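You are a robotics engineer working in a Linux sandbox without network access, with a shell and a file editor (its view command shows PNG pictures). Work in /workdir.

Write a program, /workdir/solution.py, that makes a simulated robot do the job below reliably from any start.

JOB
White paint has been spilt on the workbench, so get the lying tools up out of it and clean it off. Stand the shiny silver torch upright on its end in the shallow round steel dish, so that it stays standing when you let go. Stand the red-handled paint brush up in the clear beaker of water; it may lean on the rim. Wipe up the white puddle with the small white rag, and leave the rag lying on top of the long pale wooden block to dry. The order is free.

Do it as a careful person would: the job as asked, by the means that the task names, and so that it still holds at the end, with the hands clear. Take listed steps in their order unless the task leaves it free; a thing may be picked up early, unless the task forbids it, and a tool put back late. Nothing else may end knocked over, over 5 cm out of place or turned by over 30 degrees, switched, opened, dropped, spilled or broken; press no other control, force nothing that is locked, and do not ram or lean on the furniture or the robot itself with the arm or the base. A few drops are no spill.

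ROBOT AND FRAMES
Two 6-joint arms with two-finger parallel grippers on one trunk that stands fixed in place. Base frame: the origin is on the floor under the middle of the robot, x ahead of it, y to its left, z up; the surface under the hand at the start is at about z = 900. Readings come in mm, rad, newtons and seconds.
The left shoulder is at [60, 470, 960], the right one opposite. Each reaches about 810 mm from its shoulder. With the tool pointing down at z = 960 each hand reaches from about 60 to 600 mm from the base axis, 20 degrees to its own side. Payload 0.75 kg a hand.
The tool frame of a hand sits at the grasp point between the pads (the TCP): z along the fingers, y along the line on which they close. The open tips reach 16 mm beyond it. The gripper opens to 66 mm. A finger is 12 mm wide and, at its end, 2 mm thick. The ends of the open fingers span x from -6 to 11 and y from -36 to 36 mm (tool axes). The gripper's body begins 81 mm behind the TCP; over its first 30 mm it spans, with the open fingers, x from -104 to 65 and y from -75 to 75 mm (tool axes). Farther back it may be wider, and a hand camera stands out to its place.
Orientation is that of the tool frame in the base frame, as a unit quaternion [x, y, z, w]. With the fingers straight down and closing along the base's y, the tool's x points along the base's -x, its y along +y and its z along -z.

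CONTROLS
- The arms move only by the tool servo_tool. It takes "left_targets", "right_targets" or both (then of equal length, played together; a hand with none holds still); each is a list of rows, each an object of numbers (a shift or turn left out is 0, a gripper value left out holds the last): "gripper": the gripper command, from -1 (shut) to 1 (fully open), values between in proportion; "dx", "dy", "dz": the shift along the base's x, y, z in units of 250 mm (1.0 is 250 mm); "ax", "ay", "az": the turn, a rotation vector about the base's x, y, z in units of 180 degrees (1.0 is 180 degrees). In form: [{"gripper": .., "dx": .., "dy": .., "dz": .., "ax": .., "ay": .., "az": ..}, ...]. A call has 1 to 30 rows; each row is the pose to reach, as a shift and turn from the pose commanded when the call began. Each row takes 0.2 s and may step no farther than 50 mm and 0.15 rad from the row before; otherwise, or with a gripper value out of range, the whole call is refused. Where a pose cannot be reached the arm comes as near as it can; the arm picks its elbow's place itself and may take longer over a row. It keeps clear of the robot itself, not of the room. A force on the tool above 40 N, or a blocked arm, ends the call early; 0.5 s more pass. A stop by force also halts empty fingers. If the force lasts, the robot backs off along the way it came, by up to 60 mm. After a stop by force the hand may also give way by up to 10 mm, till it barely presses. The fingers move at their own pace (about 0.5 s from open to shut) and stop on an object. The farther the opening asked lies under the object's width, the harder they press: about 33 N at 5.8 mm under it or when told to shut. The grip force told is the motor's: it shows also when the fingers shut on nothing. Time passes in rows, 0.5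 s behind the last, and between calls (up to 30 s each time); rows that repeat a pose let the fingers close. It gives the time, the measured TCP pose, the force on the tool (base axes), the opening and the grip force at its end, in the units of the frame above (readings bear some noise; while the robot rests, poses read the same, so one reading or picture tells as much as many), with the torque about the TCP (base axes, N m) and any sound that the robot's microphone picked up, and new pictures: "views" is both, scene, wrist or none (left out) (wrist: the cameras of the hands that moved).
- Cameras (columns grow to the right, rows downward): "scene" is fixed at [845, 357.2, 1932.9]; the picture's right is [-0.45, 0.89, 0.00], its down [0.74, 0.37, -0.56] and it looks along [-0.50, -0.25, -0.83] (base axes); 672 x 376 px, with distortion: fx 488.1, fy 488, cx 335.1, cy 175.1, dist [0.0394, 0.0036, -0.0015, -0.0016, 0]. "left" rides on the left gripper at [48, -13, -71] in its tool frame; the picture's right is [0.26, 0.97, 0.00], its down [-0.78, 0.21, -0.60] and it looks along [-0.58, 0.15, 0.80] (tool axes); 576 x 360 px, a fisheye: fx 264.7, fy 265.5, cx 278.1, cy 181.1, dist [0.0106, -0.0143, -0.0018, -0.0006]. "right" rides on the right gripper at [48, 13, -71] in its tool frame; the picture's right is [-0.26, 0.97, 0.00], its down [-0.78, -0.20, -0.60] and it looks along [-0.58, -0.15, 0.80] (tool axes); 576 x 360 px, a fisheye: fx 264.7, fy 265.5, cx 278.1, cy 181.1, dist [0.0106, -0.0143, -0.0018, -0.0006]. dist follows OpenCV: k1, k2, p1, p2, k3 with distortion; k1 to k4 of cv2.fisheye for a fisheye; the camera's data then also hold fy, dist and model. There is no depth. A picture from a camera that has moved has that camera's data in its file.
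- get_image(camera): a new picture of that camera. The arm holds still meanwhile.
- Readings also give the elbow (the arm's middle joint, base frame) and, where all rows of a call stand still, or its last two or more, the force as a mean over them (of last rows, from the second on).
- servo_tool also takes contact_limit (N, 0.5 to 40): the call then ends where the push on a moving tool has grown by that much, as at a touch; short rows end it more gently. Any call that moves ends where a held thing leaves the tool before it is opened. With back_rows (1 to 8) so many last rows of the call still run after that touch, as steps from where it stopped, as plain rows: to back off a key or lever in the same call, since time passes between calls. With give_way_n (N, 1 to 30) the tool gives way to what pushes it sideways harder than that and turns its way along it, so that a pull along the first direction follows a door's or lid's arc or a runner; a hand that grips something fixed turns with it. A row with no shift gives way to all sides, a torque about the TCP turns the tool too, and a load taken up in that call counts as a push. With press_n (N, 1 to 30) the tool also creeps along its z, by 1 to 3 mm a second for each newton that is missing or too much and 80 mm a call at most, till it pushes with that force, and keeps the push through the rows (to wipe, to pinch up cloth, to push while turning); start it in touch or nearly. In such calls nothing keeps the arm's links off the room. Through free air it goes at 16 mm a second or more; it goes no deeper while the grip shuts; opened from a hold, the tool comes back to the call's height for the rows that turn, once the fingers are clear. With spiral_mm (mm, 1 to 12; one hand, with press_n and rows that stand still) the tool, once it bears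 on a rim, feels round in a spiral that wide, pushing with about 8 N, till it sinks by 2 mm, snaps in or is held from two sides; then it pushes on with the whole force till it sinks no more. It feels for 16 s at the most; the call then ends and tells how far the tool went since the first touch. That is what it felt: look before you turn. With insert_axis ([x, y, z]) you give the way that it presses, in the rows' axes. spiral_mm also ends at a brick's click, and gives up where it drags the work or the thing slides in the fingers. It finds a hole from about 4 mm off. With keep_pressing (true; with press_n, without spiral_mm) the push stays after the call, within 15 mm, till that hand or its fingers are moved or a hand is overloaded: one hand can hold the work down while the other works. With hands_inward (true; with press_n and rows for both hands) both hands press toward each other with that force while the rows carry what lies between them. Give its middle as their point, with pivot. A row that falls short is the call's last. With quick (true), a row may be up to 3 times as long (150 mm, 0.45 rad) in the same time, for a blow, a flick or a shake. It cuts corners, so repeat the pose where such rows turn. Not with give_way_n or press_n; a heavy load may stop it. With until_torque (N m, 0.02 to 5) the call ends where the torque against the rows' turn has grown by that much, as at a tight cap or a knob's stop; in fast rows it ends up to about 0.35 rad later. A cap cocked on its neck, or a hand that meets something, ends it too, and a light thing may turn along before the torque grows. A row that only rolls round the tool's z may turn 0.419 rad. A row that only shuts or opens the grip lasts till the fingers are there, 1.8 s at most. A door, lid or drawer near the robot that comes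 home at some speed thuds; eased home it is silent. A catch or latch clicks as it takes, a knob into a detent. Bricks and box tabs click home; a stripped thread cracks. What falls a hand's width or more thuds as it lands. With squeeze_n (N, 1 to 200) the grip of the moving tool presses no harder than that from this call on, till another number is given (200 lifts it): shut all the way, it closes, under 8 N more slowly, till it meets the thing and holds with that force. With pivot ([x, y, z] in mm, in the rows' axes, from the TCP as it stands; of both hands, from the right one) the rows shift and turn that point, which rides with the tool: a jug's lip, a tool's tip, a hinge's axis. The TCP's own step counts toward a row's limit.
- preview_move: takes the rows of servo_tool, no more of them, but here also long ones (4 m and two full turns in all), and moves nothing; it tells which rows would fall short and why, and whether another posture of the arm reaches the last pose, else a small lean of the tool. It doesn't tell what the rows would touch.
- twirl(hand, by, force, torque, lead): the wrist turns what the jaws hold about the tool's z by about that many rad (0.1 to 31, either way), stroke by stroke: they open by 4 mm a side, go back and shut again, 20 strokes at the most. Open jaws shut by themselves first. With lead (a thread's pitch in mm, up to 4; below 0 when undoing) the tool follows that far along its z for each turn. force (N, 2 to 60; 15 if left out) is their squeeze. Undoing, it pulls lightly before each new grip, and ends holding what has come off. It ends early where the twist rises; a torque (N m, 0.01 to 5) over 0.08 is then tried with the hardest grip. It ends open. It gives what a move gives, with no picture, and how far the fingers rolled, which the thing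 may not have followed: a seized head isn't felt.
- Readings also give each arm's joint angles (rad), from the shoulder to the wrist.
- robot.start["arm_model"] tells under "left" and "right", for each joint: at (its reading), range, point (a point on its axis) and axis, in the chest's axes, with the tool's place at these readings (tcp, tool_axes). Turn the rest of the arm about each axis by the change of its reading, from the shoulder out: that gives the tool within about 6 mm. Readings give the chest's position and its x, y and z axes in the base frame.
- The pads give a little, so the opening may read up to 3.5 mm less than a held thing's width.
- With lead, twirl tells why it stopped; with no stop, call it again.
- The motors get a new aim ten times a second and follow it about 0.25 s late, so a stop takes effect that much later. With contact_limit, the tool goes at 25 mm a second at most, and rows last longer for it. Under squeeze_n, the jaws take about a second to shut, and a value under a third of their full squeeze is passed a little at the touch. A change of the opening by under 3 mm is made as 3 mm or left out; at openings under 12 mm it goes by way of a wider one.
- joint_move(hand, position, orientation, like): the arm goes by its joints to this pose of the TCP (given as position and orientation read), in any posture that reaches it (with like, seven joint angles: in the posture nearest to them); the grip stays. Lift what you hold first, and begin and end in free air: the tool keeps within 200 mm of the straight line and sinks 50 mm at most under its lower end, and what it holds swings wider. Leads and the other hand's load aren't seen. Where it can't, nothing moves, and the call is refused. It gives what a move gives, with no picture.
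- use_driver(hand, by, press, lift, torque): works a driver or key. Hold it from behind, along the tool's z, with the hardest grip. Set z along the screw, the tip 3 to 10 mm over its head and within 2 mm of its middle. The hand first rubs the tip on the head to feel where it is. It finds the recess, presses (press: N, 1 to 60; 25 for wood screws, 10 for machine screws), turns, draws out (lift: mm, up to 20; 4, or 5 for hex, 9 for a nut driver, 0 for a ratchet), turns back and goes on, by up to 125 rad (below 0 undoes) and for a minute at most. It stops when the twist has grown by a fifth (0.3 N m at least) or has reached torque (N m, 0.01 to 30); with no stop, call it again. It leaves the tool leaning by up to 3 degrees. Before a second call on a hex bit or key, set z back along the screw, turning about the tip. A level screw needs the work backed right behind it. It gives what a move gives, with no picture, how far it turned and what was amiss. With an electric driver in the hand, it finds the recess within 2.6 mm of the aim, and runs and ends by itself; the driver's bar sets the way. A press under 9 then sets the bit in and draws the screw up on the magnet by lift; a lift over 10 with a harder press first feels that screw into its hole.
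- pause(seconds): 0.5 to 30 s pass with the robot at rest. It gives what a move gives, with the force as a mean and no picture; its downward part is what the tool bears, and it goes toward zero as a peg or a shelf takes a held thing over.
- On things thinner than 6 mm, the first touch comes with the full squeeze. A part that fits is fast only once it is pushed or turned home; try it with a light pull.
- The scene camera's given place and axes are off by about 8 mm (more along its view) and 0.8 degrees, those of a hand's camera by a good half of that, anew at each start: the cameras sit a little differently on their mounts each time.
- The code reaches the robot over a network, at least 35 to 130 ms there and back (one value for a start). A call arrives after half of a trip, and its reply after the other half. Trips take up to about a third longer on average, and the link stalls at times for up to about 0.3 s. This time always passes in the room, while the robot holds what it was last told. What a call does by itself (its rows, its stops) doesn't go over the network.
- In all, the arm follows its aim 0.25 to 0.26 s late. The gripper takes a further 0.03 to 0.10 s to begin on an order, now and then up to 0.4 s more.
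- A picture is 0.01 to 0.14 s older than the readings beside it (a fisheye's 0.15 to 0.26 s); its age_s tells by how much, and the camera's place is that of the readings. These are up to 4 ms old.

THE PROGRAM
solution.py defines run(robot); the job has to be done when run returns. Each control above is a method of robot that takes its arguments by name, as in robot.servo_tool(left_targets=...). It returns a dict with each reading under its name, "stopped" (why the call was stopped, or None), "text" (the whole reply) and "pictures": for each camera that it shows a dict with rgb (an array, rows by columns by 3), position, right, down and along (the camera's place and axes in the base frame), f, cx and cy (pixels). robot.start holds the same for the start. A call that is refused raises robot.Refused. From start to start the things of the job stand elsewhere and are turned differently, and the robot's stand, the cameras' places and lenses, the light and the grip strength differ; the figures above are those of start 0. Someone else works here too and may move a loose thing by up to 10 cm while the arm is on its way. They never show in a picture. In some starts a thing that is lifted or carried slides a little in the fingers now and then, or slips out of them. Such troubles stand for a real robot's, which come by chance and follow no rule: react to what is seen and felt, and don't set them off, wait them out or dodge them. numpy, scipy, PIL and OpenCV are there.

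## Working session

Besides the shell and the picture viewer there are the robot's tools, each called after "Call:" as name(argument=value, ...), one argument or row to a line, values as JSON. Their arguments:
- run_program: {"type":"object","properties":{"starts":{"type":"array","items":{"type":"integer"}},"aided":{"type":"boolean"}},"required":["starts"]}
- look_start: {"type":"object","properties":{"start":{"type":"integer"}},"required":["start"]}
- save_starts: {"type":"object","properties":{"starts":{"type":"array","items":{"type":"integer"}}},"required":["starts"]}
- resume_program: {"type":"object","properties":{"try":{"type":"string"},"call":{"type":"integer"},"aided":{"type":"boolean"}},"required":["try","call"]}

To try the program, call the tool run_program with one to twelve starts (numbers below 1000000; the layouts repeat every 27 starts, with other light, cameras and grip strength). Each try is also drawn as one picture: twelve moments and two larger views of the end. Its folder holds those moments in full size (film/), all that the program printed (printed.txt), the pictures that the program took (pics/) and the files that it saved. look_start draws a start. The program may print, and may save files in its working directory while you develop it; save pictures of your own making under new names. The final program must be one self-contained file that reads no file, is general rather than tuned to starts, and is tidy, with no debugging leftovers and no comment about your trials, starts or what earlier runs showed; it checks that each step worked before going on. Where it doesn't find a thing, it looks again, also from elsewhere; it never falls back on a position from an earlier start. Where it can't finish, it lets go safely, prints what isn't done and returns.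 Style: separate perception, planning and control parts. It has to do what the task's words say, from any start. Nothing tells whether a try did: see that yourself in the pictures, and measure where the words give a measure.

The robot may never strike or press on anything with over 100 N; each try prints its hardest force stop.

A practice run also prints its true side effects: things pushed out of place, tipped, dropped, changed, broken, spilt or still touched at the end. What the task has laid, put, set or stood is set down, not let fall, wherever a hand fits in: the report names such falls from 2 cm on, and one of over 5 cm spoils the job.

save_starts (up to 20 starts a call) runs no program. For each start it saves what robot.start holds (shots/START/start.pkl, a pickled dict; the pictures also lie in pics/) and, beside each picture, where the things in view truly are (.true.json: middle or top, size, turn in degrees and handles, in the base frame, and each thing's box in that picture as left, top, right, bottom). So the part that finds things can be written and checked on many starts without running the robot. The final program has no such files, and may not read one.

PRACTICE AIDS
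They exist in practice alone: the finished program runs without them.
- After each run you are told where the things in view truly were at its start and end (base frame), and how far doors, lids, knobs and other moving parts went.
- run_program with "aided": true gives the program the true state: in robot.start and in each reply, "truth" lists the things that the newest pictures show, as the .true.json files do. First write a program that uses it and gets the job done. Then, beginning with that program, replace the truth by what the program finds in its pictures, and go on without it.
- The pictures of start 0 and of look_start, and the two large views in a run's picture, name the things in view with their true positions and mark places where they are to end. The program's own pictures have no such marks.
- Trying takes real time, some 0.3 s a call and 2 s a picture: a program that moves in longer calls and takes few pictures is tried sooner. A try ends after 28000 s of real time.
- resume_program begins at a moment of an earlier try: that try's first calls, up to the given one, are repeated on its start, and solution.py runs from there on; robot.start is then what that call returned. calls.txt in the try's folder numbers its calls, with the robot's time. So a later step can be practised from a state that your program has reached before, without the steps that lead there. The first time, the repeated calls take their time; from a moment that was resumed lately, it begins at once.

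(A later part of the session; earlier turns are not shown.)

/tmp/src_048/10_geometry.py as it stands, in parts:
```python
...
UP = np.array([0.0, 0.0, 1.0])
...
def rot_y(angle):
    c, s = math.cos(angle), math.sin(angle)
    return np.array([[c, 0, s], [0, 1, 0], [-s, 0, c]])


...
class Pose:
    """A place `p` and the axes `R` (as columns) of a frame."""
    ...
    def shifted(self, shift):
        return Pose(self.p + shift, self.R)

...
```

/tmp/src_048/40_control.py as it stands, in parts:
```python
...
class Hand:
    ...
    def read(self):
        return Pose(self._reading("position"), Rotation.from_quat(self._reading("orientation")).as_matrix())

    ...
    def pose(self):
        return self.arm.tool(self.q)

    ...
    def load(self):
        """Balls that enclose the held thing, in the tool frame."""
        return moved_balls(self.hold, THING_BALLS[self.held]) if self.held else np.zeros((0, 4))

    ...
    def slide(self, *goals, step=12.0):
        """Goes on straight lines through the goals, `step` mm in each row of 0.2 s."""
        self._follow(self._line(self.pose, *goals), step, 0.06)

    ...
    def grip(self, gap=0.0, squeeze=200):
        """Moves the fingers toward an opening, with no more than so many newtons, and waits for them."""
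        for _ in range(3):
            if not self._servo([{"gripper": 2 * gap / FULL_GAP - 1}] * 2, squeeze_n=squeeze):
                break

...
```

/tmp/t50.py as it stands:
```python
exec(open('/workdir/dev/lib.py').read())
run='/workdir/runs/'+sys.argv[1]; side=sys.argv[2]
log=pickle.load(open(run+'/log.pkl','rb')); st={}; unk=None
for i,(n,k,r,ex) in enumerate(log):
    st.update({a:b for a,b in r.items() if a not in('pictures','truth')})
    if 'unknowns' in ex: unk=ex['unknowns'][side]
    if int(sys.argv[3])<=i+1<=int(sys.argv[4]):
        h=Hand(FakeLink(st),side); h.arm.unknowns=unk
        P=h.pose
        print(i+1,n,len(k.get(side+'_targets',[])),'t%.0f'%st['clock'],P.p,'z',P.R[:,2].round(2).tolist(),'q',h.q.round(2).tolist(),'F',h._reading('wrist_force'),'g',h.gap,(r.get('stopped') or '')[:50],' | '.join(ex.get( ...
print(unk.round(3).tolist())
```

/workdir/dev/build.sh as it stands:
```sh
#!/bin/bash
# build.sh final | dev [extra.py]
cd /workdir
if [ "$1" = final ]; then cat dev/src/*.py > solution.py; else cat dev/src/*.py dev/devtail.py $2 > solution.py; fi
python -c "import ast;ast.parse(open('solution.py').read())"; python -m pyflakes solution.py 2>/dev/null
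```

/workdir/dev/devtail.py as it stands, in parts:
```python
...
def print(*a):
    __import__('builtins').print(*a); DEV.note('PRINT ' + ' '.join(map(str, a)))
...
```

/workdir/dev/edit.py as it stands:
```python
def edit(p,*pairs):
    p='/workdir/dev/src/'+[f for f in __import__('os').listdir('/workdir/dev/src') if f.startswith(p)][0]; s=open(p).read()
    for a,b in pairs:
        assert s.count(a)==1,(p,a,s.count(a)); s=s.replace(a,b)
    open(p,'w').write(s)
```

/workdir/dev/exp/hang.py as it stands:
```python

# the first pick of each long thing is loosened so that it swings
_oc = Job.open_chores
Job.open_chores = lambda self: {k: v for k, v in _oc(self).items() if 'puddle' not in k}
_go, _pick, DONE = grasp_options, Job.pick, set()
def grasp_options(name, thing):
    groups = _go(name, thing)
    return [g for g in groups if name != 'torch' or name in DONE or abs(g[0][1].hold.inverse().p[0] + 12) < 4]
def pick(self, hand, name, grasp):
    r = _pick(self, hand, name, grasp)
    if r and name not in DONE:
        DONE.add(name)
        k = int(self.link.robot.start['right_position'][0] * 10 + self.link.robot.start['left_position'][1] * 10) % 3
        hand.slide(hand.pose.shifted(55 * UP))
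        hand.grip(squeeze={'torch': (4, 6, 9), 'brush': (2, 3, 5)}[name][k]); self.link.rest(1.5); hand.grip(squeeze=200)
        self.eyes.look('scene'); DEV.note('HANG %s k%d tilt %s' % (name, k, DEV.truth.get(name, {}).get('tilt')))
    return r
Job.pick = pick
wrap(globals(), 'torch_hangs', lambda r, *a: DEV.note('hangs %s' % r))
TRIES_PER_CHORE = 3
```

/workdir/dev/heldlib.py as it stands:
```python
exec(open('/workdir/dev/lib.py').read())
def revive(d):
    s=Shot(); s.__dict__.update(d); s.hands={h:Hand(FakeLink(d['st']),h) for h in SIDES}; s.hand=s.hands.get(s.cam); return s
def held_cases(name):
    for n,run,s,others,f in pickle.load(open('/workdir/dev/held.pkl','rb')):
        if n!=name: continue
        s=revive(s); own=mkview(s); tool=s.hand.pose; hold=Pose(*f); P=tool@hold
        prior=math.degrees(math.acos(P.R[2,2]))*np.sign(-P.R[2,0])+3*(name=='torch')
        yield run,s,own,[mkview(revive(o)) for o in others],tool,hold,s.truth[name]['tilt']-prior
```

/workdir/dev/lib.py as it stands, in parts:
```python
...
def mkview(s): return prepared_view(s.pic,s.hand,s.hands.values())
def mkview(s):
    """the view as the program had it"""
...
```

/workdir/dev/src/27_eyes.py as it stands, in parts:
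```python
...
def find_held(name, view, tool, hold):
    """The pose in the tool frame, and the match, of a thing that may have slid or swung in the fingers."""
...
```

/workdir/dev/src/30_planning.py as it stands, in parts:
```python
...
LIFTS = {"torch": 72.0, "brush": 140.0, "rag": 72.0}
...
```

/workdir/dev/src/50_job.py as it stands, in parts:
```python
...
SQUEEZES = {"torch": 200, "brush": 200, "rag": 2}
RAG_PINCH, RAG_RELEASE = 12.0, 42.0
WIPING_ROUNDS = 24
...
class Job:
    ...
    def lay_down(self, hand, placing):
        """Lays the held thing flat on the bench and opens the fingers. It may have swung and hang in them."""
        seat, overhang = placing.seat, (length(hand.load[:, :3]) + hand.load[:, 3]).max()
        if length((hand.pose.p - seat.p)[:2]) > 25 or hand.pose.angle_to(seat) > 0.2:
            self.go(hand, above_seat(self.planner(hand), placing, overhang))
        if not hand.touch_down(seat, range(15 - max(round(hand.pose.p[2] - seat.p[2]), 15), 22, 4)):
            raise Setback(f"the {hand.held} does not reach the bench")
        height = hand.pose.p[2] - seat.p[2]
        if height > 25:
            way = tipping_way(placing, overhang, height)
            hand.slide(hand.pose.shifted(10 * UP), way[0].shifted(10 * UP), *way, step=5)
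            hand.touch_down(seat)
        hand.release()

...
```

```bash
cd /workdir; for s in 1 4 17 20; do echo == $s; grep -h "HANG\|hangs\|held\|touch\|grip 0\|STOP\|PRINT\|SOUND" runs/049_start$s/notes.txt | awk '/held torch/{n++; if(n>1 && prev~/held torch/) {prev=$0; next}} {print; prev=$0}' | cut -c1-150; done
```

```text
== 1
33 t55 touch True l err[-2.3  1.9  5.7][0.1 0.4 0.1] F[-3  3 -9] g66.1/0.2
34 t56 grip 0 z905.6 l F[ 6 -6  0] g27.0/30.8
38 t60 held torch m0.49 ch[-2.9  1.6  5.5][ 0.7 -2.9  2.7] at[398 128 984] y106 t-6 d[ 1  1 -3] ty106.0 tt3
38 t60 hangs False
40 t64 grip 0 z1027.1 l F[-15  16 -12] g27.0/6.3
42 t67 grip 0 z1027.4 l F[-8  7 -4] g26.2/29.5
44 t69 HANG torch k1 tilt 88
54 t80 touch True l err[-2.5  0.8 90.8][-0.1  0.2  0.2] F[-13   7  -9] g26.2/29.8
56 t89 STOP stopped in row 15 (left hand): the force on the tool passed its limit at 40 N (the readings are from after the
57 t91 STOP stopped in row 7 (left hand): the force on the tool passed its limit at 47 N (the readings are from after the 
57 t91 PRINT Setback: the left arm is blocked.
63 t98 touch True l err[-1.3  0.2 93.5][-0.3  0.2 -0.1] F[ -1   2 -12] g25.5/27.6
70 t114 touch True l err[-0.7  0.   7.8][-0.   0.  -0.1] F[ -3   3 -10] g24.3/30.7
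104 t185 touch True l err[-0.7  1.4  5.8][ 0.4 -0.1  0.1] F[-2  4 -8] g66.1/0.1
105 t186 grip 0 z906.8 l F[-3  2 -2] g27.4/31.3
109 t190 held torch m0.44 ch[1.  2.3 8. ][ 1.  -1.2  1.4] at[399 124 980] y106 t-4 d[ 2 -3 -4] ty105.0 tt1
109 t190 hangs False
138 t223 touch True l err[-3.8 -0.7 -0.6][ 0.1 -0.1 -0.1] F[ -2   2 -11] g27.0/31.3
153 t250 touch True l err[-1.4  0.9  3.2][0.1 0.3 0.2] F[-1  1 -8] g66.1/0.0
154 t251 grip 0 z903.4 l F[ 3 -1 -2] g27.0/30.3
158 t255 held torch m0.34 ch[-2.   2.6 -0.2][ 1.2 -0.5  0. ] at[397 250 988] y79 t-4 d[ 1  6 -1] ty77.0 tt6
158 t255 hangs False
166 t266 held torch m0.26 ch[-4.4  3.8  1. ][0.4 0.6 0.4] at[ 608   84 1094] y-56 t89 d[ 0 -4 -9] ty-42.0 tt93
166 t266 hangs False
172 t276 held torch m0.28 ch[-5.3  3.6 -0.2][0.5 0.2 1. ] at[ 607   86 1069] y39 t89 d[ 0 -2 -8] ty-30.0 tt92
172 t276 hangs False
175 t281 held torch m0.26 ch[-5.1  2.5  0.7][ 2.1 -0.4  0.3] at[ 609   85 1018] y108 t89 d[ 1 -2 -8] ty-45.0 tt92
175 t281 hangs False
182 t290 touch True l err[-0.4 -0.3 -7.4][ 0.1 -0.1  0. ] F[  1   1 -10] g27.0/30.5
200 t320 touch True r err[-0.1 -1.1 -0.1][-0.4 -0.2 -0.1] F[  0   0 -10] g66.1/0.0
201 t322 grip 0 z901.8 r F[4 2 0] g27.7/30.6
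205 t326 held brush m0.75 ch[-0.5  0.7 -1.6][ 0.5 -1.4 -0.5] at[ 381 -341  980] y67 t-1 d[-2 -1  2] ty67.0 tt0
208 t332 STOP stopped in row 2 (right hand): the held thing left the tool; the commanded pose is now the measured one
209 t334 PRINT Setback: the brush slipped in the fingers.
242 t385 touch True r err[-1.   1.5  0.8][ 0.2 -0.2 -0.1] F[ -2   2 -10] g66.1/0.0
243 t386 grip 0 z901.7 r F[-4  2 -3] g27.4/31.0
247 t390 held brush m0.72 ch[-0.6 -0.9 -2.4][ 0.5 -1.7 -0.2] at[ 351 -559  980] y106 t-2 d[2 0 5] ty106.0 tt179
256 t403 held brush m0.59 ch[-1.4  0.6  5.4][ 0.5 -0.2  0.5] at[ 490 -153 1178] y-167 t80 d[2 1 0] ty-165.0 tt101
260 t407 held brush m0.60 ch[-1.7 -0.3  2.8][-0.2 -0.2  0.6] at[ 481 -149 1156] y-160 t79 d[0 1 0] ty-159.0 tt101
263 t411 held brush m0.61 ch[-0.4 -0.4  2.9][ 0.6 -0.1  0.3] at[ 483 -151 1105] y-164 t79 d[0 1 2] ty-163.0 tt102
266 t415 held brush m0.62 ch[1.2 0.1 2.7][ 0.4 -0.   0.6] at[ 484 -151 1058] y-164 t79 d[0 0 4] ty-162.0 tt102
== 4
33 t47 touch True l err[-2.1 -0.1  3.7][ 0.1  0.1 -0.1] F[ 1  0 -6] g66.1/0.0
34 t48 grip 0 z903.5 l F[-4  4 -4] g26.9/32.8
38 t52 held torch m0.36 ch[ 0.9 -1.   2.8][ 0.2 -0.  -0.1] at[370 219 986] y-85 t-3 d[ 6 -9 -1] ty-85.0 tt3
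38 t52 hangs False
40 t56 grip 0 z1025.1 l F[ 0 -1 -9] g27.3/4.8
42 t59 grip 0 z1026.5 l F[ 1  0 -8] g26.9/31.6
44 t60 HANG torch k0 tilt 47
52 t70 held torch m0.11 ch[-8.6  0.4 23.8][ 2.1 24.2  1.4] at[ 607   92 1084] y-11 t66 d[ 31  -3 -13] ty-16.0 tt137
52 t70 PRINT Setback: the torch does not sit well in the fingers.
70 t95 touch True l err[ 0.5  1.4 67. ][ 0.2 -0.1 -0.5] F[ -1  -1 -13] g25.9/27.4
75 t105 touch True l err[-0.7  0.   4.3][ 0.1 -0.1 -0.1] F[ 0  1 -9] g25.5/26.2
107 t161 touch True l err[-0.1  1.2  1.8][-0.1 -0.2  0.1] F[ -2   0 -10] g65.5/0.1
108 t162 grip 0 z901.6 l F[ 0 -2 -2] g26.6/32.8
112 t166 held torch m0.25 ch[-8.8 -1.7 19.8][  1.1 -11.    2.5] at[374 198 976] y-89 t-14 d[  7 -26   6] ty-87.0 tt15
112 t166 PRINT Setback: the torch does not sit well in the fingers.
124 t179 touch True l err[-1.6  1.5 24.2][-0.2  0.3 -0.2] F[ -1   0 -10] g27.6/33.4
157 t239 touch True l err[-0.6 -1.2  1.4][ 0.2 -0.3 -0.2] F[ 1 -1 -8] g65.8/0.1
158 t240 grip 0 z901.3 l F[ 7 -4 -1] g26.6/33.3
162 t244 held torch m0.29 ch[-3.7 -1.9  3.4][ 0.8 -0.8  0.8] at[374 211 987] y-87 t-4 d[  6 -15  -3] ty-87.0 tt2
162 t244 hangs False
169 t255 held torch m0.27 ch[ 0.2  1.9 -1. ][-0.  -0.1  0.2] at[ 585   90 1100] y-59 t89 d[ 7 -4 -8] ty-12.0 tt93
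169 t255 hangs False
174 t263 held torch m0.27 ch[ 0.3  1.9 -0.3][-0.1 -0.3  0.3] at[ 592   95 1066] y108 t90 d[ 8 -4 -9] ty7.0 tt93
174 t263 hangs False
177 t267 held torch m0.24 ch[-5.3  1.8  1.5][-0.3 -0.9  1.3] at[ 590   97 1012] y132 t89 d[  7  -4 -14] ty1.0 tt92
177 t267 hangs False
183 t275 touch True l err[0.5 0.1 8.3][-0.2  0.3 -0.2] F[ 3 -3 -8] g26.6/32.4
200 t305 touch True r err[1.8 1.4 1.5][ 0.6 -0.4 -0.3] F[-3  1 -7] g66.1/0.1
201 t307 grip 0 z902.9 r F[-4  0 -1] g28.0/33.4
203 t310 STOP stopped in row 5 (right hand): the held thing left the tool; the commanded pose is now the measured one
204 t312 PRINT Setback: the brush slipped in the fingers.
235 t357 touch True r err[ 0.6 -0.7  1.3][ 0.  -0.2  0.2] F[  1   0 -11] g66.1/0.0
236 t358 grip 0 z902.0 r F[ 2  0 -2] g28.3/33.3
240 t362 held brush m0.80 ch[-1.1  0.2  2.7][1.  0.4 0.4] at[ 419 -419  976] y89 t0 d[ 6 -2 -1] ty90.0 tt0
243 t367 STOP stopped in row 2 (right hand): the held thing left the tool; the commanded pose is now the measured one
244 t369 PRINT Setback: the brush slipped in the fingers.
265 t397 PRINT Setback: the brush was not found.
283 t420 PRINT Not done: the brush does not stand in the beaker.
== 17
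32 t45 touch True l err[0.3 0.4 1.9][ 0.2 -0.  -0. ] F[ 0  1 -9] g65.9/0.0
33 t46 grip 0 z903.1 l F[  8 -11   0] g27.4/32.7
37 t50 held torch m0.38 ch[-0.6  0.7  4.3][-0.3  0.1  0.4] at[426 138 987] y16 t-3 d[ 1  2 -4] ty16.0 tt1
37 t50 hangs False
39 t56 STOP stopped in row 2 (left hand): the held thing left the tool; the commanded pose is now the measured one
40 t57 PRINT Setback: the torch slipped in the fingers.
75 t124 touch True l err[ 1.   2.  -2.5][0.  0.4 0.1] F[-1  1 -9] g65.7/0.0
76 t125 grip 0 z898.7 l F[-2  2 -4] g27.0/33.1
80 t130 held torch m0.41 ch[-8.9  3.2  4. ][-0.3 -3.9  1.1] at[470 138 983] y-169 t-7 d[-5 -2 -6] ty-167.0 tt174
80 t130 hangs False
93 t146 touch True l err[-2.6 -1.4 88.6][-0.4 -0.2  0.3] F[ -2   2 -11] g26.6/32.8
101 t163 touch True l err[-3.  -0.9 -3. ][ 0.1  0.5 -0.2] F[  0  -1 -11] g26.4/33.5
119 t192 touch True l err[-0.5  0.4  0.7][-0.1 -0.3  0. ] F[-3  1 -7] g65.9/0.0
120 t194 grip 0 z901.8 l F[-5  1 -3] g27.4/33.2
124 t198 held torch m0.31 ch[-5.2  0.6  6.9][0.9 0.2 0.4] at[472 257 986] y-109 t-3 d[ 0 -5  2] ty-108.0 tt174
124 t198 hangs False
133 t210 held torch m0.25 ch[0.7 1.4 0.9][ 0.3 -0.3 -0.2] at[ 641   90 1109] y-85 t89 d[-4  0 -1] ty-168.0 tt93
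133 t210 hangs False
139 t219 held torch m0.27 ch[ 0.2  1.8 -0.6][ 0.5  0.3 -0.6] at[ 639   89 1060] y-69 t90 d[-7  1 -3] ty176.0 tt93
139 t219 hangs False
142 t223 held torch m0.22 ch[ 5.7  3.4 -2.6][ 1.3 -0.8 -0.4] at[ 641   88 1029] y151 t89 d[-6 -1  4] ty180.0 tt93
142 t223 hangs False
146 t229 touch True l err[-0.6 -1.3  5. ][-0.2 -0.1  0.1] F[-1  1 -9] g27.0/32.8
163 t261 touch True r err[-0.5  0.9  1.9][ 0.2 -0.  -0. ] F[-2 -1 -8] g65.9/0.0
164 t262 grip 0 z903.1 r F[ 0  0 -2] g27.6/33.7
168 t266 held brush m0.77 ch[-0.6 -0.5  3.2][0.7 0.7 0.4] at[ 445 -400  976] y86 t1 d[-2  4  0] ty87.0 tt1
171 t271 STOP stopped in row 2 (right hand): the held thing left the tool; the commanded pose is now the measured one
172 t273 PRINT Setback: the brush slipped in the fingers.
193 t301 PRINT Setback: the brush was not found.
211 t323 PRINT Setback: the brush was not found.
229 t345 PRINT Not done: the brush does not stand in the beaker.
== 20
33 t48 touch True l err[-1.8 -1.8  3.5][-0.3  0.3  0.1] F[ 0  1 -9] g66.1/0.0
34 t49 grip 0 z904.9 l F[ 0  0 -3] g28.0/33.2
38 t53 held torch m0.31 ch[ 2.9 -0.8  5.4][-0.7 -1.  -3.1] at[380 129 983] y61 t-4 d[-1  5 -5] ty61.0 tt4
38 t53 hangs False
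40 t57 grip 0 z1025.2 l F[-14  20 -12] g28.3/7.3
42 t60 grip 0 z1026.0 l F[-4  6 -2] g28.0/31.3
44 t61 HANG torch k1 tilt 4
51 t70 held torch m0.29 ch[1.1 2.4 6.7][-0.6  0.9 -2.1] at[ 580   86 1100] y-23 t87 d[ -4  -9 -12] ty-31.0 tt95
51 t70 hangs False
55 t77 held torch m0.28 ch[1.5 1.1 4.1][ 0.1 -0.5 -1.9] at[ 579   87 1067] y100 t88 d[ -4  -4 -10] ty-42.0 tt92
55 t77 hangs False
58 t82 held torch m0.28 ch[0.8 0.8 1.8][-1.3  0.7 -1.3] at[ 578   86 1018] y-61 t89 d[ -5  -3 -10] ty-51.0 tt94
58 t82 hangs False
66 t91 touch True l err[-4.6  3.4  2.5][-0.   0.1 -0.1] F[  3  -1 -10] g26.9/28.1
85 t123 touch True r err[ 0.8 -1.6 -0.4][-0.2 -0.2 -0. ] F[ 5  3 -6] g66.1/0.1
86 t124 grip 0 z901.5 r F[-3 -1 -1] g23.1/33.2
90 t128 held brush m0.65 ch[ 0.2 -3.3 -3.9][ 0.3 -3.8  0.7] at[ 479 -291  983] y-144 t-4 d[2 2 5] ty-147.0 tt1
93 t133 STOP stopped in row 2 (right hand): the held thing left the tool; the commanded pose is now the measured one
94 t135 PRINT Setback: the brush slipped in the fingers.
129 t186 touch True r err[-0.2 -0.1  0.4][ 0.3 -0.5  0.1] F[ 0  0 -8] g66.1/0.0
130 t187 grip 0 z902.0 r F[-2 -1 -2] g27.6/32.6
134 t191 held brush m0.75 ch[2.1 1.1 1.8][0.2 2.  0.2] at[ 518 -301  979] y47 t2 d[-4 -1  4] ty47.0 tt177
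142 t205 held brush m0.53 ch[24.  -1.7 10.3][-0.5 13.7  0.1] at[ 533 -129 1200] y-42 t89 d[-2  0  1] ty-67.0 tt90
147 t208 held brush m0.51 ch[23.3 -1.6  8.3][-0.7 14.1 -0. ] at[ 515 -136 1185] y-155 t78 d[-3 -1  1] ty-151.0 tt102
151 t212 held brush m0.50 ch[24.7 -1.3  8.5][-1.4 14.  -0. ] at[ 519 -133 1155] y-153 t79 d[-3  0  2] ty-150.0 tt102
154 t216 held brush m0.50 ch[22.2 -1.8  3.3][-1.2 10.3  0.2] at[ 511 -136 1107] y-156 t75 d[-8 -1  3] ty-151.0 tt102
157 t219 held brush m0.49 ch[24.7 -0.6  7.1][-2.9 13.2  0.4] at[ 520 -134 1053] y-152 t81 d[-4 -1  2] ty-148.0 tt99
```

```bash
cd /workdir; cat > /tmp/e3.py <<'E'
exec(open('/workdir/dev/edit.py').read())
edit('50',
('''            hand.slide(hand.pose.shifted(10 * UP), way[0].shifted(10 * UP), *way, step=5)
''','''            hand.slide(hand.pose.shifted(10 * UP), way[0].shifted(10 * UP), way[0], step=5)
            hand.grip(squeeze=TIPPING_SQUEEZE)
            hand.slide(*way[1:], step=5)
'''),
('''RAG_PINCH, RAG_RELEASE''','''TIPPING_SQUEEZE = 12  # lets a thing turn in the fingers
RAG_PINCH, RAG_RELEASE'''))
E
python /tmp/e3.py
cat > /tmp/t54.py <<'E'
exec(open('/workdir/dev/heldlib.py').read())
from multiprocessing import Pool
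cases=[c for c in pickle.load(open('/workdir/dev/held2.pkl','rb')) if c[0]=='torch' and len(c[3])==2 and c[1][:3] not in('041','042','043')]
def one(k):
    name,run,s,others,f,note=cases[k]
    s=revive(s); own=mkview(s); tool=s.hand.pose; hold=Pose(*f)
    vs=[own]+[mkview(revive(o)) for o in others]; t=time.process_time()
    m=[[find_held('torch',v,tool,Pose((0,0,0),rot_y(a))@hold)[1] for v in vs] for a in (0,1.0,1.8)]
    return run,s.i,np.array(m),time.process_time()-t
cv2.setNumThreads(1)
with Pool(2) as p: R=p.map(one,range(len(cases)))
D=sorted((r[2].sum(1)[1:].max()-r[2].sum(1)[0],r[0],r[1]) for r in R)
print(' '.join('%.2f'%d[0] for d in D)); print(D[-3:]); print('cpu',np.mean([r[3] for r in R]))
E
python /tmp/t54.py
sed -i 's/if r and name not in DONE:/if r and name == "torch" and name not in DONE:/; s/(4, 6, 9)/(6, 5, 7)/' dev/exp/hang.py; sed -i "s/if 'puddle' not in k/if 'torch' in k/" dev/exp/hang.py; dev/build.sh dev dev/exp/hang.py
```

```text
-0.51 -0.50 -0.46 -0.45 -0.44 -0.44 -0.44 -0.43 -0.42 -0.41 -0.40 -0.40 -0.39 -0.39 -0.39 -0.38 -0.38 -0.38 -0.38 -0.37 -0.37 -0.37 -0.37 -0.36 -0.36 -0.35 -0.34 -0.32 -0.31 -0.31 -0.30 -0.29 -0.29 -0.28 -0.28 -0.27 -0.26 -0.23 0.40
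[(np.float64(-0.2594958937813373), '044_start53', 50), (np.float64(-0.23082336402487225), '040_start49', 40), (np.float64(0.3972331868564488), '048_start71', 84)]
cpu 3.220032684179487
```

Call:
run_program(
  starts=[1,7,12],
  aided=true,
)

```text
start 1: the program ran to its end; ended at 203 s after 124 calls; force stops 0; side effects: none; picture: runs/050_start1/film.png
truly, at the start (base frame, mm): torch middle [395.0, 132.0, 922.0], turned 108.0 degrees; steel parts dish middle [609.0, 85.0, 921.0], turned 1.0 degrees; paint brush middle [381.0, -341.0, 908.0], turned 66.0 degrees; water beaker middle [473.0, -156.0, 960.0], turned 17.0 degrees; white rag middle [545.0, 241.0, 903.0], its own corners [[492.0, 257.0, 903.0], [564.0, 193.0, 903.0], [597.0, 223.0, 903.0], [525.0, 287.0, 903.0]], 100% lying open; maple offcut middle [384.0, 408.0, 910.0], turned 1.0 degrees; guitar neck middle [154.0, -771.0, 992.0], turned -21.0 degrees; inner neck holder bar middle [209.0, -807.0, 1020.0], turned to -0.0 degrees (shut 0.0, open 110.0); sanding block middle [578.0, -539.0, 910.0], turned -42.0 degrees; sixth tuning peg middle [-14.0, -662.0, 975.0], turned to 0.0 degrees (shut 0.0, open 360.0); high E guitar string middle [274.0, -824.0, 944.0]; B guitar string middle [250.0, -821.0, 941.0]; outer neck holder bar middle [45.0, -746.0, 980.0], turned to 0.6 degrees (shut 0.0, open 110.0); G guitar string middle [232.0, -815.0, 933.0]; D guitar string middle [227.0, -820.0, 930.0]; A guitar string middle [232.0, -833.0, 932.0]
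truly, at the end (base frame, mm): torch middle [611.0, 85.0, 996.0], turned 174.0 degrees; steel parts dish middle [609.0, 85.0, 921.0], turned 1.0 degrees; paint brush middle [381.0, -341.0, 908.0], turned 66.0 degrees; water beaker middle [473.0, -156.0, 960.0], turned 17.0 degrees; white rag middle [545.0, 241.0, 903.0], its own corners [[492.0, 257.0, 903.0], [564.0, 193.0, 903.0], [597.0, 223.0, 903.0], [525.0, 287.0, 903.0]], 100% lying open; maple offcut middle [384.0, 408.0, 910.0], turned 1.0 degrees; guitar neck middle [154.0, -771.0, 992.0], turned -21.0 degrees; inner neck holder bar middle [209.0, -807.0, 1020.0], turned to -0.0 degrees (shut 0.0, open 110.0); old bridge plate middle [550.0, 500.0, 906.0], turned -90.0 degrees; sixth tuning peg middle [-14.0, -662.0, 975.0], turned to 0.0 degrees (shut 0.0, open 360.0); sanding block middle [578.0, -539.0, 910.0], turned -42.0 degrees; outer neck holder bar middle [45.0, -746.0, 980.0], turned to 0.6 degrees (shut 0.0, open 110.0); high E guitar string middle [274.0, -824.0, 944.0]; B guitar string middle [250.0, -821.0, 941.0]; G guitar string middle [232.0, -815.0, 933.0]; fifth tuning peg middle [-49.0, -651.0, 966.0], turned to 0.0 degrees (shut 0.0, open 360.0)
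truly, parts that move: inner neck holder bar turns from 0 (shut) to 110 (open) degrees: -0 at the start, -0 to -0 on the way, -0 at the end; sixth tuning peg turns from 0 (shut) to 360 (open) degrees: 0 at the start, 0 to 0 on the way, 0 at the end; outer neck holder bar turns from 0 (shut) to 110 (open) degrees: 0.6 at the start, 0.6 to 0.6 on the way, 0.6 at the end; fifth tuning peg turns from 0 (shut) to 360 (open) degrees: 0 at the start, 0 to 0 on the way, 0 at the end; cleaner start key slides from 0 (shut) to 2 (open) mm: -0 at the start, -0 to -0 on the way, -0 at the end; multimeter dial turns from 0 (shut) to 180 (open) degrees: 0 at the start, 0 to 0 on the way, 0 at the end; red tool case lid turns from 0 (shut) to 115 (open) degrees: -0 at the start, -0 to -0 on the way, -0 at the end; cleaner lid turns from 0 (shut) to 105 (open) degrees: -0 at the start, -0 to -0 on the way, -0 at the end
Setback: the torch slipped in the fingers.

start 7: the program ran to its end; ended at 251 s after 162 calls; force stops 0; side effects: none; picture: runs/050_start7/film.png
truly, at the start (base frame, mm): torch middle [306.0, 202.0, 922.0], turned -73.0 degrees; steel parts dish middle [537.0, 92.0, 921.0], turned 173.0 degrees; paint brush middle [468.0, -320.0, 908.0], turned -72.0 degrees; water beaker middle [450.0, -85.0, 960.0], turned 110.0 degrees; white rag middle [495.0, 241.0, 903.0], its own corners [[442.0, 257.0, 903.0], [514.0, 193.0, 903.0], [547.0, 223.0, 903.0], [475.0, 287.0, 903.0]], 100% lying open; maple offcut middle [385.0, 381.0, 910.0], turned -7.0 degrees; sanding block middle [528.0, -539.0, 910.0], turned -42.0 degrees; inner neck holder bar middle [159.0, -807.0, 1020.0], turned to -0.0 degrees (shut 0.0, open 110.0); guitar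 neck middle [104.0, -771.0, 992.0], turned -21.0 degrees; black meter plug middle [597.0, -670.0, 967.0], turned -86.0 degrees; red meter plug middle [606.0, -688.0, 967.0], turned -86.0 degrees; high E guitar string middle [224.0, -824.0, 944.0]; B guitar string middle [200.0, -821.0, 941.0]; G guitar string middle [182.0, -815.0, 933.0]; spare knob middle [654.0, -524.0, 912.0], turned -50.0 degrees; D guitar string middle [177.0, -820.0, 930.0]
truly, at the end (base frame, mm): torch middle [532.0, 95.0, 996.0], turned -11.0 degrees; steel parts dish middle [537.0, 92.0, 921.0], turned 173.0 degrees; paint brush middle [468.0, -320.0, 908.0], turned -72.0 degrees; water beaker middle [450.0, -85.0, 960.0], turned 110.0 degrees; white rag middle [495.0, 241.0, 903.0], its own corners [[442.0, 257.0, 903.0], [514.0, 193.0, 903.0], [547.0, 223.0, 903.0], [475.0, 287.0, 903.0]], 100% lying open; maple offcut middle [385.0, 381.0, 910.0], turned -7.0 degrees; old bridge plate middle [500.0, 500.0, 906.0], turned -90.0 degrees; sanding block middle [528.0, -539.0, 910.0], turned -42.0 degrees; inner neck holder bar middle [159.0, -807.0, 1020.0], turned to -0.0 degrees (shut 0.0, open 110.0); guitar neck middle [104.0, -771.0, 992.0], turned -21.0 degrees; dull control plate middle [590.0, 480.0, 901.0], turned -95.0 degrees; black meter plug middle [597.0, -670.0, 967.0], turned -86.0 degrees; high E guitar string middle [224.0, -824.0, 944.0]; B guitar string middle [200.0, -821.0, 941.0]; G guitar string middle [182.0, -815.0, 933.0]
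truly, parts that move: inner neck holder bar turns from 0 (shut) to 110 (open) degrees: -0 at the start, -0 to -0 on the way, -0 at the end; cleaner start key slides from 0 (shut) to 2 (open) mm: -0 at the start, -0 to -0 on the way, -0 at the end; cleaner lid turns from 0 (shut) to 105 (open) degrees: -0 at the start, -0 to -0 on the way, -0 at the end; buffing wheel turns from 0 (shut) to 360 (open) degrees: 0 at the start, 0 to 0 on the way, 0 at the end; multimeter dial turns from 0 (shut) to 180 (open) degrees: 0 at the start, 0 to 0 on the way, 0 at the end
Setback: the torch does not sit well in the fingers.

start 12: the program ran to its end; ended at 187 s after 123 calls; force stops 0; side effects: none; picture: runs/050_start12/film.png
truly, at the start (base frame, mm): torch middle [364.0, 115.0, 922.0], turned 91.0 degrees; steel parts dish middle [540.0, 80.0, 921.0], turned -90.0 degrees; paint brush middle [533.0, -339.0, 908.0], turned 115.0 degrees; water beaker middle [495.0, -79.0, 960.0], turned -24.0 degrees; white rag middle [545.0, 241.0, 903.0], its own corners [[492.0, 257.0, 903.0], [564.0, 193.0, 903.0], [597.0, 223.0, 903.0], [525.0, 287.0, 903.0]], 100% lying open; maple offcut middle [353.0, 505.0, 910.0], turned 70.0 degrees; guitar neck middle [154.0, -771.0, 992.0], turned -21.0 degrees; inner neck holder bar middle [209.0, -807.0, 1020.0], turned to -0.0 degrees (shut 0.0, open 110.0); sanding block middle [578.0, -539.0, 910.0], turned -42.0 degrees; high E guitar string middle [274.0, -824.0, 944.0]; B guitar string middle [250.0, -821.0, 941.0]; outer neck holder bar middle [45.0, -746.0, 980.0], turned to 0.6 degrees (shut 0.0, open 110.0); G guitar string middle [232.0, -815.0, 933.0]; D guitar string middle [227.0, -820.0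, 930.0]; A guitar string middle [232.0, -833.0, 932.0]; low E guitar string middle [242.0, -842.0, 934.0]
truly, at the end (base frame, mm): torch middle [545.0, 77.0, 996.0], turned 173.0 degrees; steel parts dish middle [540.0, 80.0, 921.0], turned -90.0 degrees; paint brush middle [533.0, -339.0, 908.0], turned 115.0 degrees; water beaker middle [495.0, -79.0, 960.0], turned -24.0 degrees; white rag middle [545.0, 241.0, 903.0], its own corners [[492.0, 257.0, 903.0], [564.0, 193.0, 903.0], [597.0, 223.0, 903.0], [525.0, 287.0, 903.0]], 100% lying open; maple offcut middle [353.0, 505.0, 910.0], turned 70.0 degrees; guitar neck middle [154.0, -771.0, 992.0], turned -21.0 degrees; inner neck holder bar middle [209.0, -807.0, 1020.0], turned to -0.0 degrees (shut 0.0, open 110.0); old bridge plate middle [550.0, 500.0, 906.0], turned -90.0 degrees; outer neck holder bar middle [45.0, -746.0, 980.0], turned to 0.6 degrees (shut 0.0, open 110.0); sanding block middle [578.0, -539.0, 910.0], turned -42.0 degrees; high E guitar string middle [274.0, -824.0, 944.0]; B guitar string middle [250.0, -821.0, 941.0]; G guitar string middle [232.0, -815.0, 933.0]; D guitar string middle [227.0, -820.0, 930.0]
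truly, parts that move: inner neck holder bar turns from 0 (shut) to 110 (open) degrees: -0 at the start, -0 to -0 on the way, -0 at the end; outer neck holder bar turns from 0 (shut) to 110 (open) degrees: 0.6 at the start, 0.6 to 0.6 on the way, 0.6 at the end; cleaner start key slides from 0 (shut) to 2 (open) mm: -0 at the start, -0 to -0 on the way, -0 at the end; multimeter dial turns from 0 (shut) to 180 (open) degrees: 0 at the start, 0 to 0 on the way, 0 at the end; cleaner lid turns from 0 (shut) to 105 (open) degrees: -0 at the start, -0 to -0 on the way, -0 at the end; buffing wheel turns from 0 (shut) to 360 (open) degrees: 0 at the start, 0 to 0 on the way, 0 at the end; kitchen scale tare button slides from 0 (shut) to 2 (open) mm: -0 at the start, -0 to -0 on the way, -0 at the end
Setback: the torch slipped in the fingers.
Setback: the left arm cannot follow the line.
```

```bash
cd /workdir; for s in 1 7 12; do echo == $s; grep -h "HANG\|hangs True\|touch\|grip 0\|STOP\|PRINT\|SOUND\|plan" runs/050_start$s/notes.txt | cut -c1-150; done; grep -n "cannot follow" -B6 -A3 runs/050_start12/notes.txt | cut -c1-150
```

```text
== 1
21 t23 plan torch left cost31.3 along-12 tilt-0.00
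21 t23 plan torch left cost7.2 along-12 tilt0.30
21 t23 plan torch left cost4.4 along-12 tilt0.30
21 t23 plan torch left cost9.6 along-12 tilt0.30
21 t23 plan torch left cost10.9 along-12 tilt0.20
21 t23 plan torch left cost35.5 along-12 tilt-0.00
21 t23 plan torch left cost9.7 along-12 tilt0.20
21 t23 plan torch left cost6.0 along-12 tilt0.30
21 t23 plan torch left cost4.3 along-12 tilt0.30
21 t23 plan torch left cost31.3 along-12 tilt-0.00
21 t23 plan torch left cost30.8 along-12 tilt-0.00
21 t23 plan torch left cost10.5 along-12 tilt0.20
21 t23 plan torch left cost6.1 along-12 tilt0.20
21 t23 plan torch left cost36.2 along-12 tilt-0.00
21 t23 plan torch left cost31.9 along-12 tilt-0.00
21 t23 plan torch left cost11.9 along-12 tilt0.20
21 t23 plan torch left cost10.2 along-12 tilt-0.20
21 t23 plan torch left cost10.2 along-12 tilt-0.20
33 t56 touch True l err[-0.2  0.5  7.2][ 0.1 -0.4 -0.3] F[-3  3 -9] g66.1/0.1
34 t57 grip 0 z908.1 l F[-5  4 -3] g27.4/31.6
40 t66 STOP stopped in row 2 (left hand): the held thing left the tool; the commanded pose is now the measured one
41 t68 PRINT Setback: the torch slipped in the fingers.
62 t99 plan torch left cost1.3 along-0 tilt0.30
62 t99 plan torch left cost1.3 along-0 tilt0.30
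73 t126 touch True l err[ 0.2 -0.2  4.1][0.2 0.  0.3] F[ 2 -1 -8] g66.1/0.0
74 t127 grip 0 z904.8 l F[-2  2 -3] g27.4/31.2
100 t166 touch True l err[-1.4 -0.3 -1.4][0.2 0.1 0.1] F[-3  1 -9] g27.4/30.4
== 7
21 t22 plan torch left cost3.8 along-12 tilt0.30
21 t22 plan torch left cost3.8 along-12 tilt0.30
29 t43 plan torch left cost3.7 along-12 tilt0.30
39 t56 touch True l err[-0.4  1.4 -0.9][-0.1  0.  -0.1] F[-2  0 -9] g66.0/0.1
40 t57 grip 0 z898.8 l F[-2  2 -4] g26.8/30.6
46 t66 grip 0 z1023.2 l F[  2  -1 -12] g29.6/7.9
48 t69 grip 0 z1025.4 l F[ 2 -4 -8] g29.2/29.5
50 t70 HANG torch k0 tilt 44
58 t81 PRINT Setback: the torch does not sit well in the fingers.
75 t106 touch True l err[-0.   2.3 64. ][-0.2 -0.1  0.1] F[  1  -1 -11] g29.2/29.2
77 t110 grip 0 z963.1 l F[0 3 7] g29.6/13.8
80 t116 touch True l err[ 1.2 -0.3  7.4][-0.  -0.3 -0.3] F[ -4   3 -10] g28.4/10.2
102 t146 plan torch left cost1.2 along0 tilt0.40
102 t146 plan torch left cost1.2 along0 tilt0.40
113 t176 touch True l err[-1.3 -1.1 -1.6][ 0.2 -0.1 -0. ] F[-3  2 -9] g66.0/0.0
114 t178 grip 0 z899.1 l F[-5  6 -3] g26.8/31.8
138 t215 touch True l err[-2.1  1.9 10.9][-0.4  0.   0.2] F[  1   1 -11] g26.8/30.7
== 12
21 t22 plan torch left cost16.0 along-12 tilt0.10
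21 t22 plan torch left cost16.0 along-12 tilt0.10
34 t49 touch True l err[0.4 0.2 6.3][-0.2  0.2  0.4] F[-3  3 -7] g66.0/0.0
35 t51 grip 0 z905.9 l F[ 6 -8  0] g27.3/30.6
41 t60 STOP stopped in row 2 (left hand): the held thing left the tool; the commanded pose is now the measured one
42 t61 PRINT Setback: the torch slipped in the fingers.
43 t62 PRINT Setback: the left arm cannot follow the line.
62 t88 plan torch left cost1.3 along0 tilt0.40
62 t88 plan torch left cost1.3 along0 tilt0.40
72 t114 touch True l err[0.3 0.5 1.6][ 0.2 -0.2 -0.2] F[-1  1 -8] g65.8/0.1
73 t116 grip 0 z901.8 l F[ 6 -5 -1] g27.0/30.7
99 t152 touch True l err[ 0.7 -1.5  1. ][-0.3 -0.1  0.3] F[ -1   0 -10] g27.0/30.7
18-39 t55 held torch m0.18 ch[-0.3 -3.3  1.3][ 1.3  3.4 -0. ] at[378 109 976] y75 t57 d[ 5 -5 -9] ty79.0 tt4
19-39 t55 held torch m0.25 ch[-0.4 -2.   5.6][-3.5 -4.2  2.1] at[375 102 968] y-136 t83 d[  2 -12 -17] ty79.0 tt4
20-39 t55 hangs False
21-41 t60 STOP stopped in row 2 (left hand): the held thing left the tool; the commanded pose is now the measured one
22-42 t61 PRINT Setback: the torch slipped in the fingers.
23-43 t62 grip 66.0 z1020.3 l F[-1  1 -1] g65.8/0.0
24:43 t62 PRINT Setback: the left arm cannot follow the line.
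25-44 t63 grip 66.0 z1125.8 r F[-1 -2 -4] g66.0/0.1
26-62 t88 rest dish n3 l0 m0.63 at[542  83 900] y0 t90 d[  2   3 -21] ty-90.0 tt0
27-62 t88 stand torch m0.09 at[548 139 996] y0 t90 d[167  17  81] ty-96.0 tt174
```

```bash
cd /workdir; python /tmp/t50.py 050_start1 left 28 38 | cut -c1-210; python /tmp/t50.py 050_start12 left 30 38 | cut -c1-210;  python /tmp/t50.py 050_start7 left 34 41 | cut -c1-210
```

```text
28 get_image 0 t50 [399.  123.  962.6] z [0.05, -0.14, -0.99] q [-0.78, 0.38, 1.41, -0.04, 1.23, -2.68] F [ 15.5 -16.3   1.5] g 66.1  close torch True at[396 131 919] y108 t-3 d[ 1 -1 -3] ty108.0 tt0
29 servo_tool 3 t51 [398.  121.2 927.3] z [0.04, -0.14, -0.99] q [-0.78, 0.42, 1.47, -0.05, 1.14, -2.67] F [ 3.4 -2.4  6.5] g 66.1  
30 servo_tool 1 t52 [402.  118.9 926.7] z [0.05, -0.14, -0.99] q [-0.78, 0.42, 1.46, -0.04, 1.14, -2.68] F [-12.4  13.1  -2.7] g 66.1  
31 servo_tool 1 t53 [398.7 119.4 929. ] z [0.04, -0.15, -0.99] q [-0.78, 0.42, 1.46, -0.06, 1.14, -2.67] F [ 14.5 -13.7  -1.9] g 66.1  
32 servo_tool 6 t55 [400.9 119.8 921.9] z [0.06, -0.15, -0.99] q [-0.78, 0.42, 1.48, -0.05, 1.11, -2.67] F [ 6.1 -5.1 20.1] g 66.1  
33 servo_tool 3 t56 [400.  119.9 923.6] z [0.05, -0.14, -0.99] q [-0.79, 0.42, 1.48, -0.04, 1.12, -2.67] F [-2.8  2.8 -8.9] g 66.1  touch True l err[-0.2  0.5  7.2][ 0.1 -0.4 -0.3] F[-3  3 -9] g66.1/0.1
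34 servo_tool 2 t57 [400.  121.  924.9] z [0.05, -0.14, -0.99] q [-0.78, 0.42, 1.47, -0.04, 1.13, -2.67] F [-4.7  3.9 -3.4] g 27.4  grip 0 z908.1 l F[-5  4 -3] g27.4/31.6
35 servo_tool 3 t58 [400.8 120.7 931.4] z [0.04, -0.13, -0.99] q [-0.78, 0.42, 1.45, -0.04, 1.16, -2.68] F [ -1.4   2.3 -12.1] g 27.0  
36 servo_tool 5 t60 [399.7 116.7 985.9] z [0.04, -0.15, -0.99] q [-0.79, 0.38, 1.32, -0.05, 1.32, -2.69] F [ -1.2   1.1 -11.3] g 27.0  
37 pause 0 t61 [400.4 116.  987.2] z [0.04, -0.15, -0.99] q [-0.79, 0.38, 1.31, -0.05, 1.32, -2.69] F [  0.    1.7 -10.9] g 27.0  
38 get_image 0 t61 [400.3 116.3 987.1] z [0.04, -0.15, -0.99] q [-0.79, 0.38, 1.31, -0.05, 1.32, -2.69] F [  0.    1.7 -10.9] g 27.0  held torch m0.48 ch[-0.3  2.2  9.6][ 0.6 -1.6  1.9] at[395 125 980] y106 t-4
[0.005, -0.004, 0.007, -0.029, -0.015, 0.037, -0.001, 0.002, 0.001, 2.361, 4.023, 2.03, -0.058, -0.937, -5.978, -0.008, -0.003, 0.001]
30 get_image 0 t44 [364.4  90.3 960.8] z [0.03, 0.14, -0.99] q [-0.92, 0.58, 1.06, 0.12, 1.67, -2.26] F [-13.6  16.6  -3.5] g 66.0  close torch True at[369 114 919] y92 t-3 d[ 5 -1 -3] ty91.0 tt0
31 servo_tool 3 t46 [367.  101.3 930.9] z [0.03, 0.14, -0.99] q [-0.91, 0.57, 1.19, 0.12, 1.55, -2.26] F [ 12.6 -19.2   0.7] g 66.0  
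32 servo_tool 1 t47 [368.9 102.7 928.3] z [0.03, 0.15, -0.99] q [-0.9, 0.57, 1.19, 0.12, 1.55, -2.25] F [-11.1  14.   -2.6] g 66.0  
33 servo_tool 5 t48 [369.1 103.  919.4] z [0.03, 0.14, -0.99] q [-0.9, 0.58, 1.21, 0.12, 1.52, -2.26] F [ 3.8 -6.6 18.7] g 65.0  
34 servo_tool 2 t49 [369.2 102.4 923.2] z [0.03, 0.14, -0.99] q [-0.9, 0.58, 1.2, 0.12, 1.54, -2.26] F [-2.8  3.1 -7.3] g 66.0  touch True l err[0.4 0.2 6.3][-0.2  0.2  0.4] F[-3  3 -7] g66.0/0.0
35 servo_tool 2 t51 [369.6 101.9 923.4] z [0.03, 0.14, -0.99] q [-0.9, 0.58, 1.2, 0.12, 1.53, -2.25] F [ 5.9 -8.5  0.1] g 27.3  grip 0 z905.9 l F[ 6 -8  0] g27.3/30.6
36 servo_tool 4 t52 [369.5 102.1 931.5] z [0.02, 0.15, -0.99] q [-0.9, 0.58, 1.17, 0.12, 1.57, -2.25] F [-1.7  1.7 -9. ] g 27.3  
37 servo_tool 5 t54 [372.9 101.5 984.1] z [0.03, 0.15, -0.99] q [-0.9, 0.57, 1.01, 0.13, 1.74, -2.23] F [ 1.2  0.4 -8.7] g 27.3  
38 pause 0 t55 [373.1 101.2 985.3] z [0.04, 0.15, -0.99] q [-0.9, 0.57, 1.0, 0.13, 1.74, -2.23] F [  0.6  -0.4 -10. ] g 27.3  
[0.006, 0.0, 0.001, -0.014, -0.078, -0.018, -0.001, 0.0, 0.001, -13.474, 2.716, -1.55, -3.507, -0.402, -3.046, 0.002, -0.01, -0.001]
34 pause 0 t50 [308.  168.4 957.9] z [0.11, -0.33, -0.94] q [-0.81, -0.04, 2.0, -0.21, 0.85, 0.52] F [-7.7  9.9 -2. ] g 66.0  
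35 get_image 0 t50 [307.5 168.4 957.7] z [0.11, -0.33, -0.94] q [-0.81, -0.04, 2.0, -0.21, 0.85, 0.52] F [-7.7  9.9 -2. ] g 66.0  close torch True at[316 138 919] y-73 t-3 d[-1 -1 -3] ty-73.0 tt0
36 servo_tool 3 t52 [310.7 148.9 930. ] z [0.1, -0.32, -0.94] q [-0.84, 0.06, 1.98, -0.21, 0.78, 0.5] F [-9.4 10.6 -0.6] g 66.0  
37 servo_tool 5 t54 [311.7 149.1 916.5] z [0.1, -0.33, -0.94] q [-0.83, 0.08, 2.01, -0.23, 0.72, 0.53] F [-0.5 -1.1 18.5] g 65.4  
38 servo_tool 2 t54 [312.5 148.9 917.2] z [0.11, -0.34, -0.94] q [-0.83, 0.08, 2.01, -0.24, 0.72, 0.53] F [-1.1 -0.1 19.9] g 65.2  
39 servo_tool 2 t56 [311.7 150.5 917.3] z [0.1, -0.33, -0.94] q [-0.83, 0.07, 2.01, -0.23, 0.73, 0.53] F [-1.6 -0.5 -9.1] g 66.0  touch True l err[-0.4  1.4 -0.9][-0.1  0.  -0.1] F[-2  0 -9] g66.0/0.1
40 servo_tool 2 t57 [311.7 150.2 917.7] z [0.1, -0.33, -0.94] q [-0.83, 0.07, 2.01, -0.22, 0.73, 0.53] F [-2.4  1.5 -4. ] g 26.8  grip 0 z898.8 l F[-2  2 -4] g26.8/30.6
41 servo_tool 4 t58 [312.6 150.5 924.6] z [0.09, -0.32, -0.94] q [-0.83, 0.07, 1.99, -0.22, 0.77, 0.53] F [ -0.2  -1.4 -13.2] g 26.8  
[-0.001, 0.001, 0.001, 0.014, 0.021, 0.04, -0.001, -0.0, -0.002, 2.484, -1.413, -1.023, 1.197, -0.4, 0.732, -0.004, -0.003, 0.002]
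```

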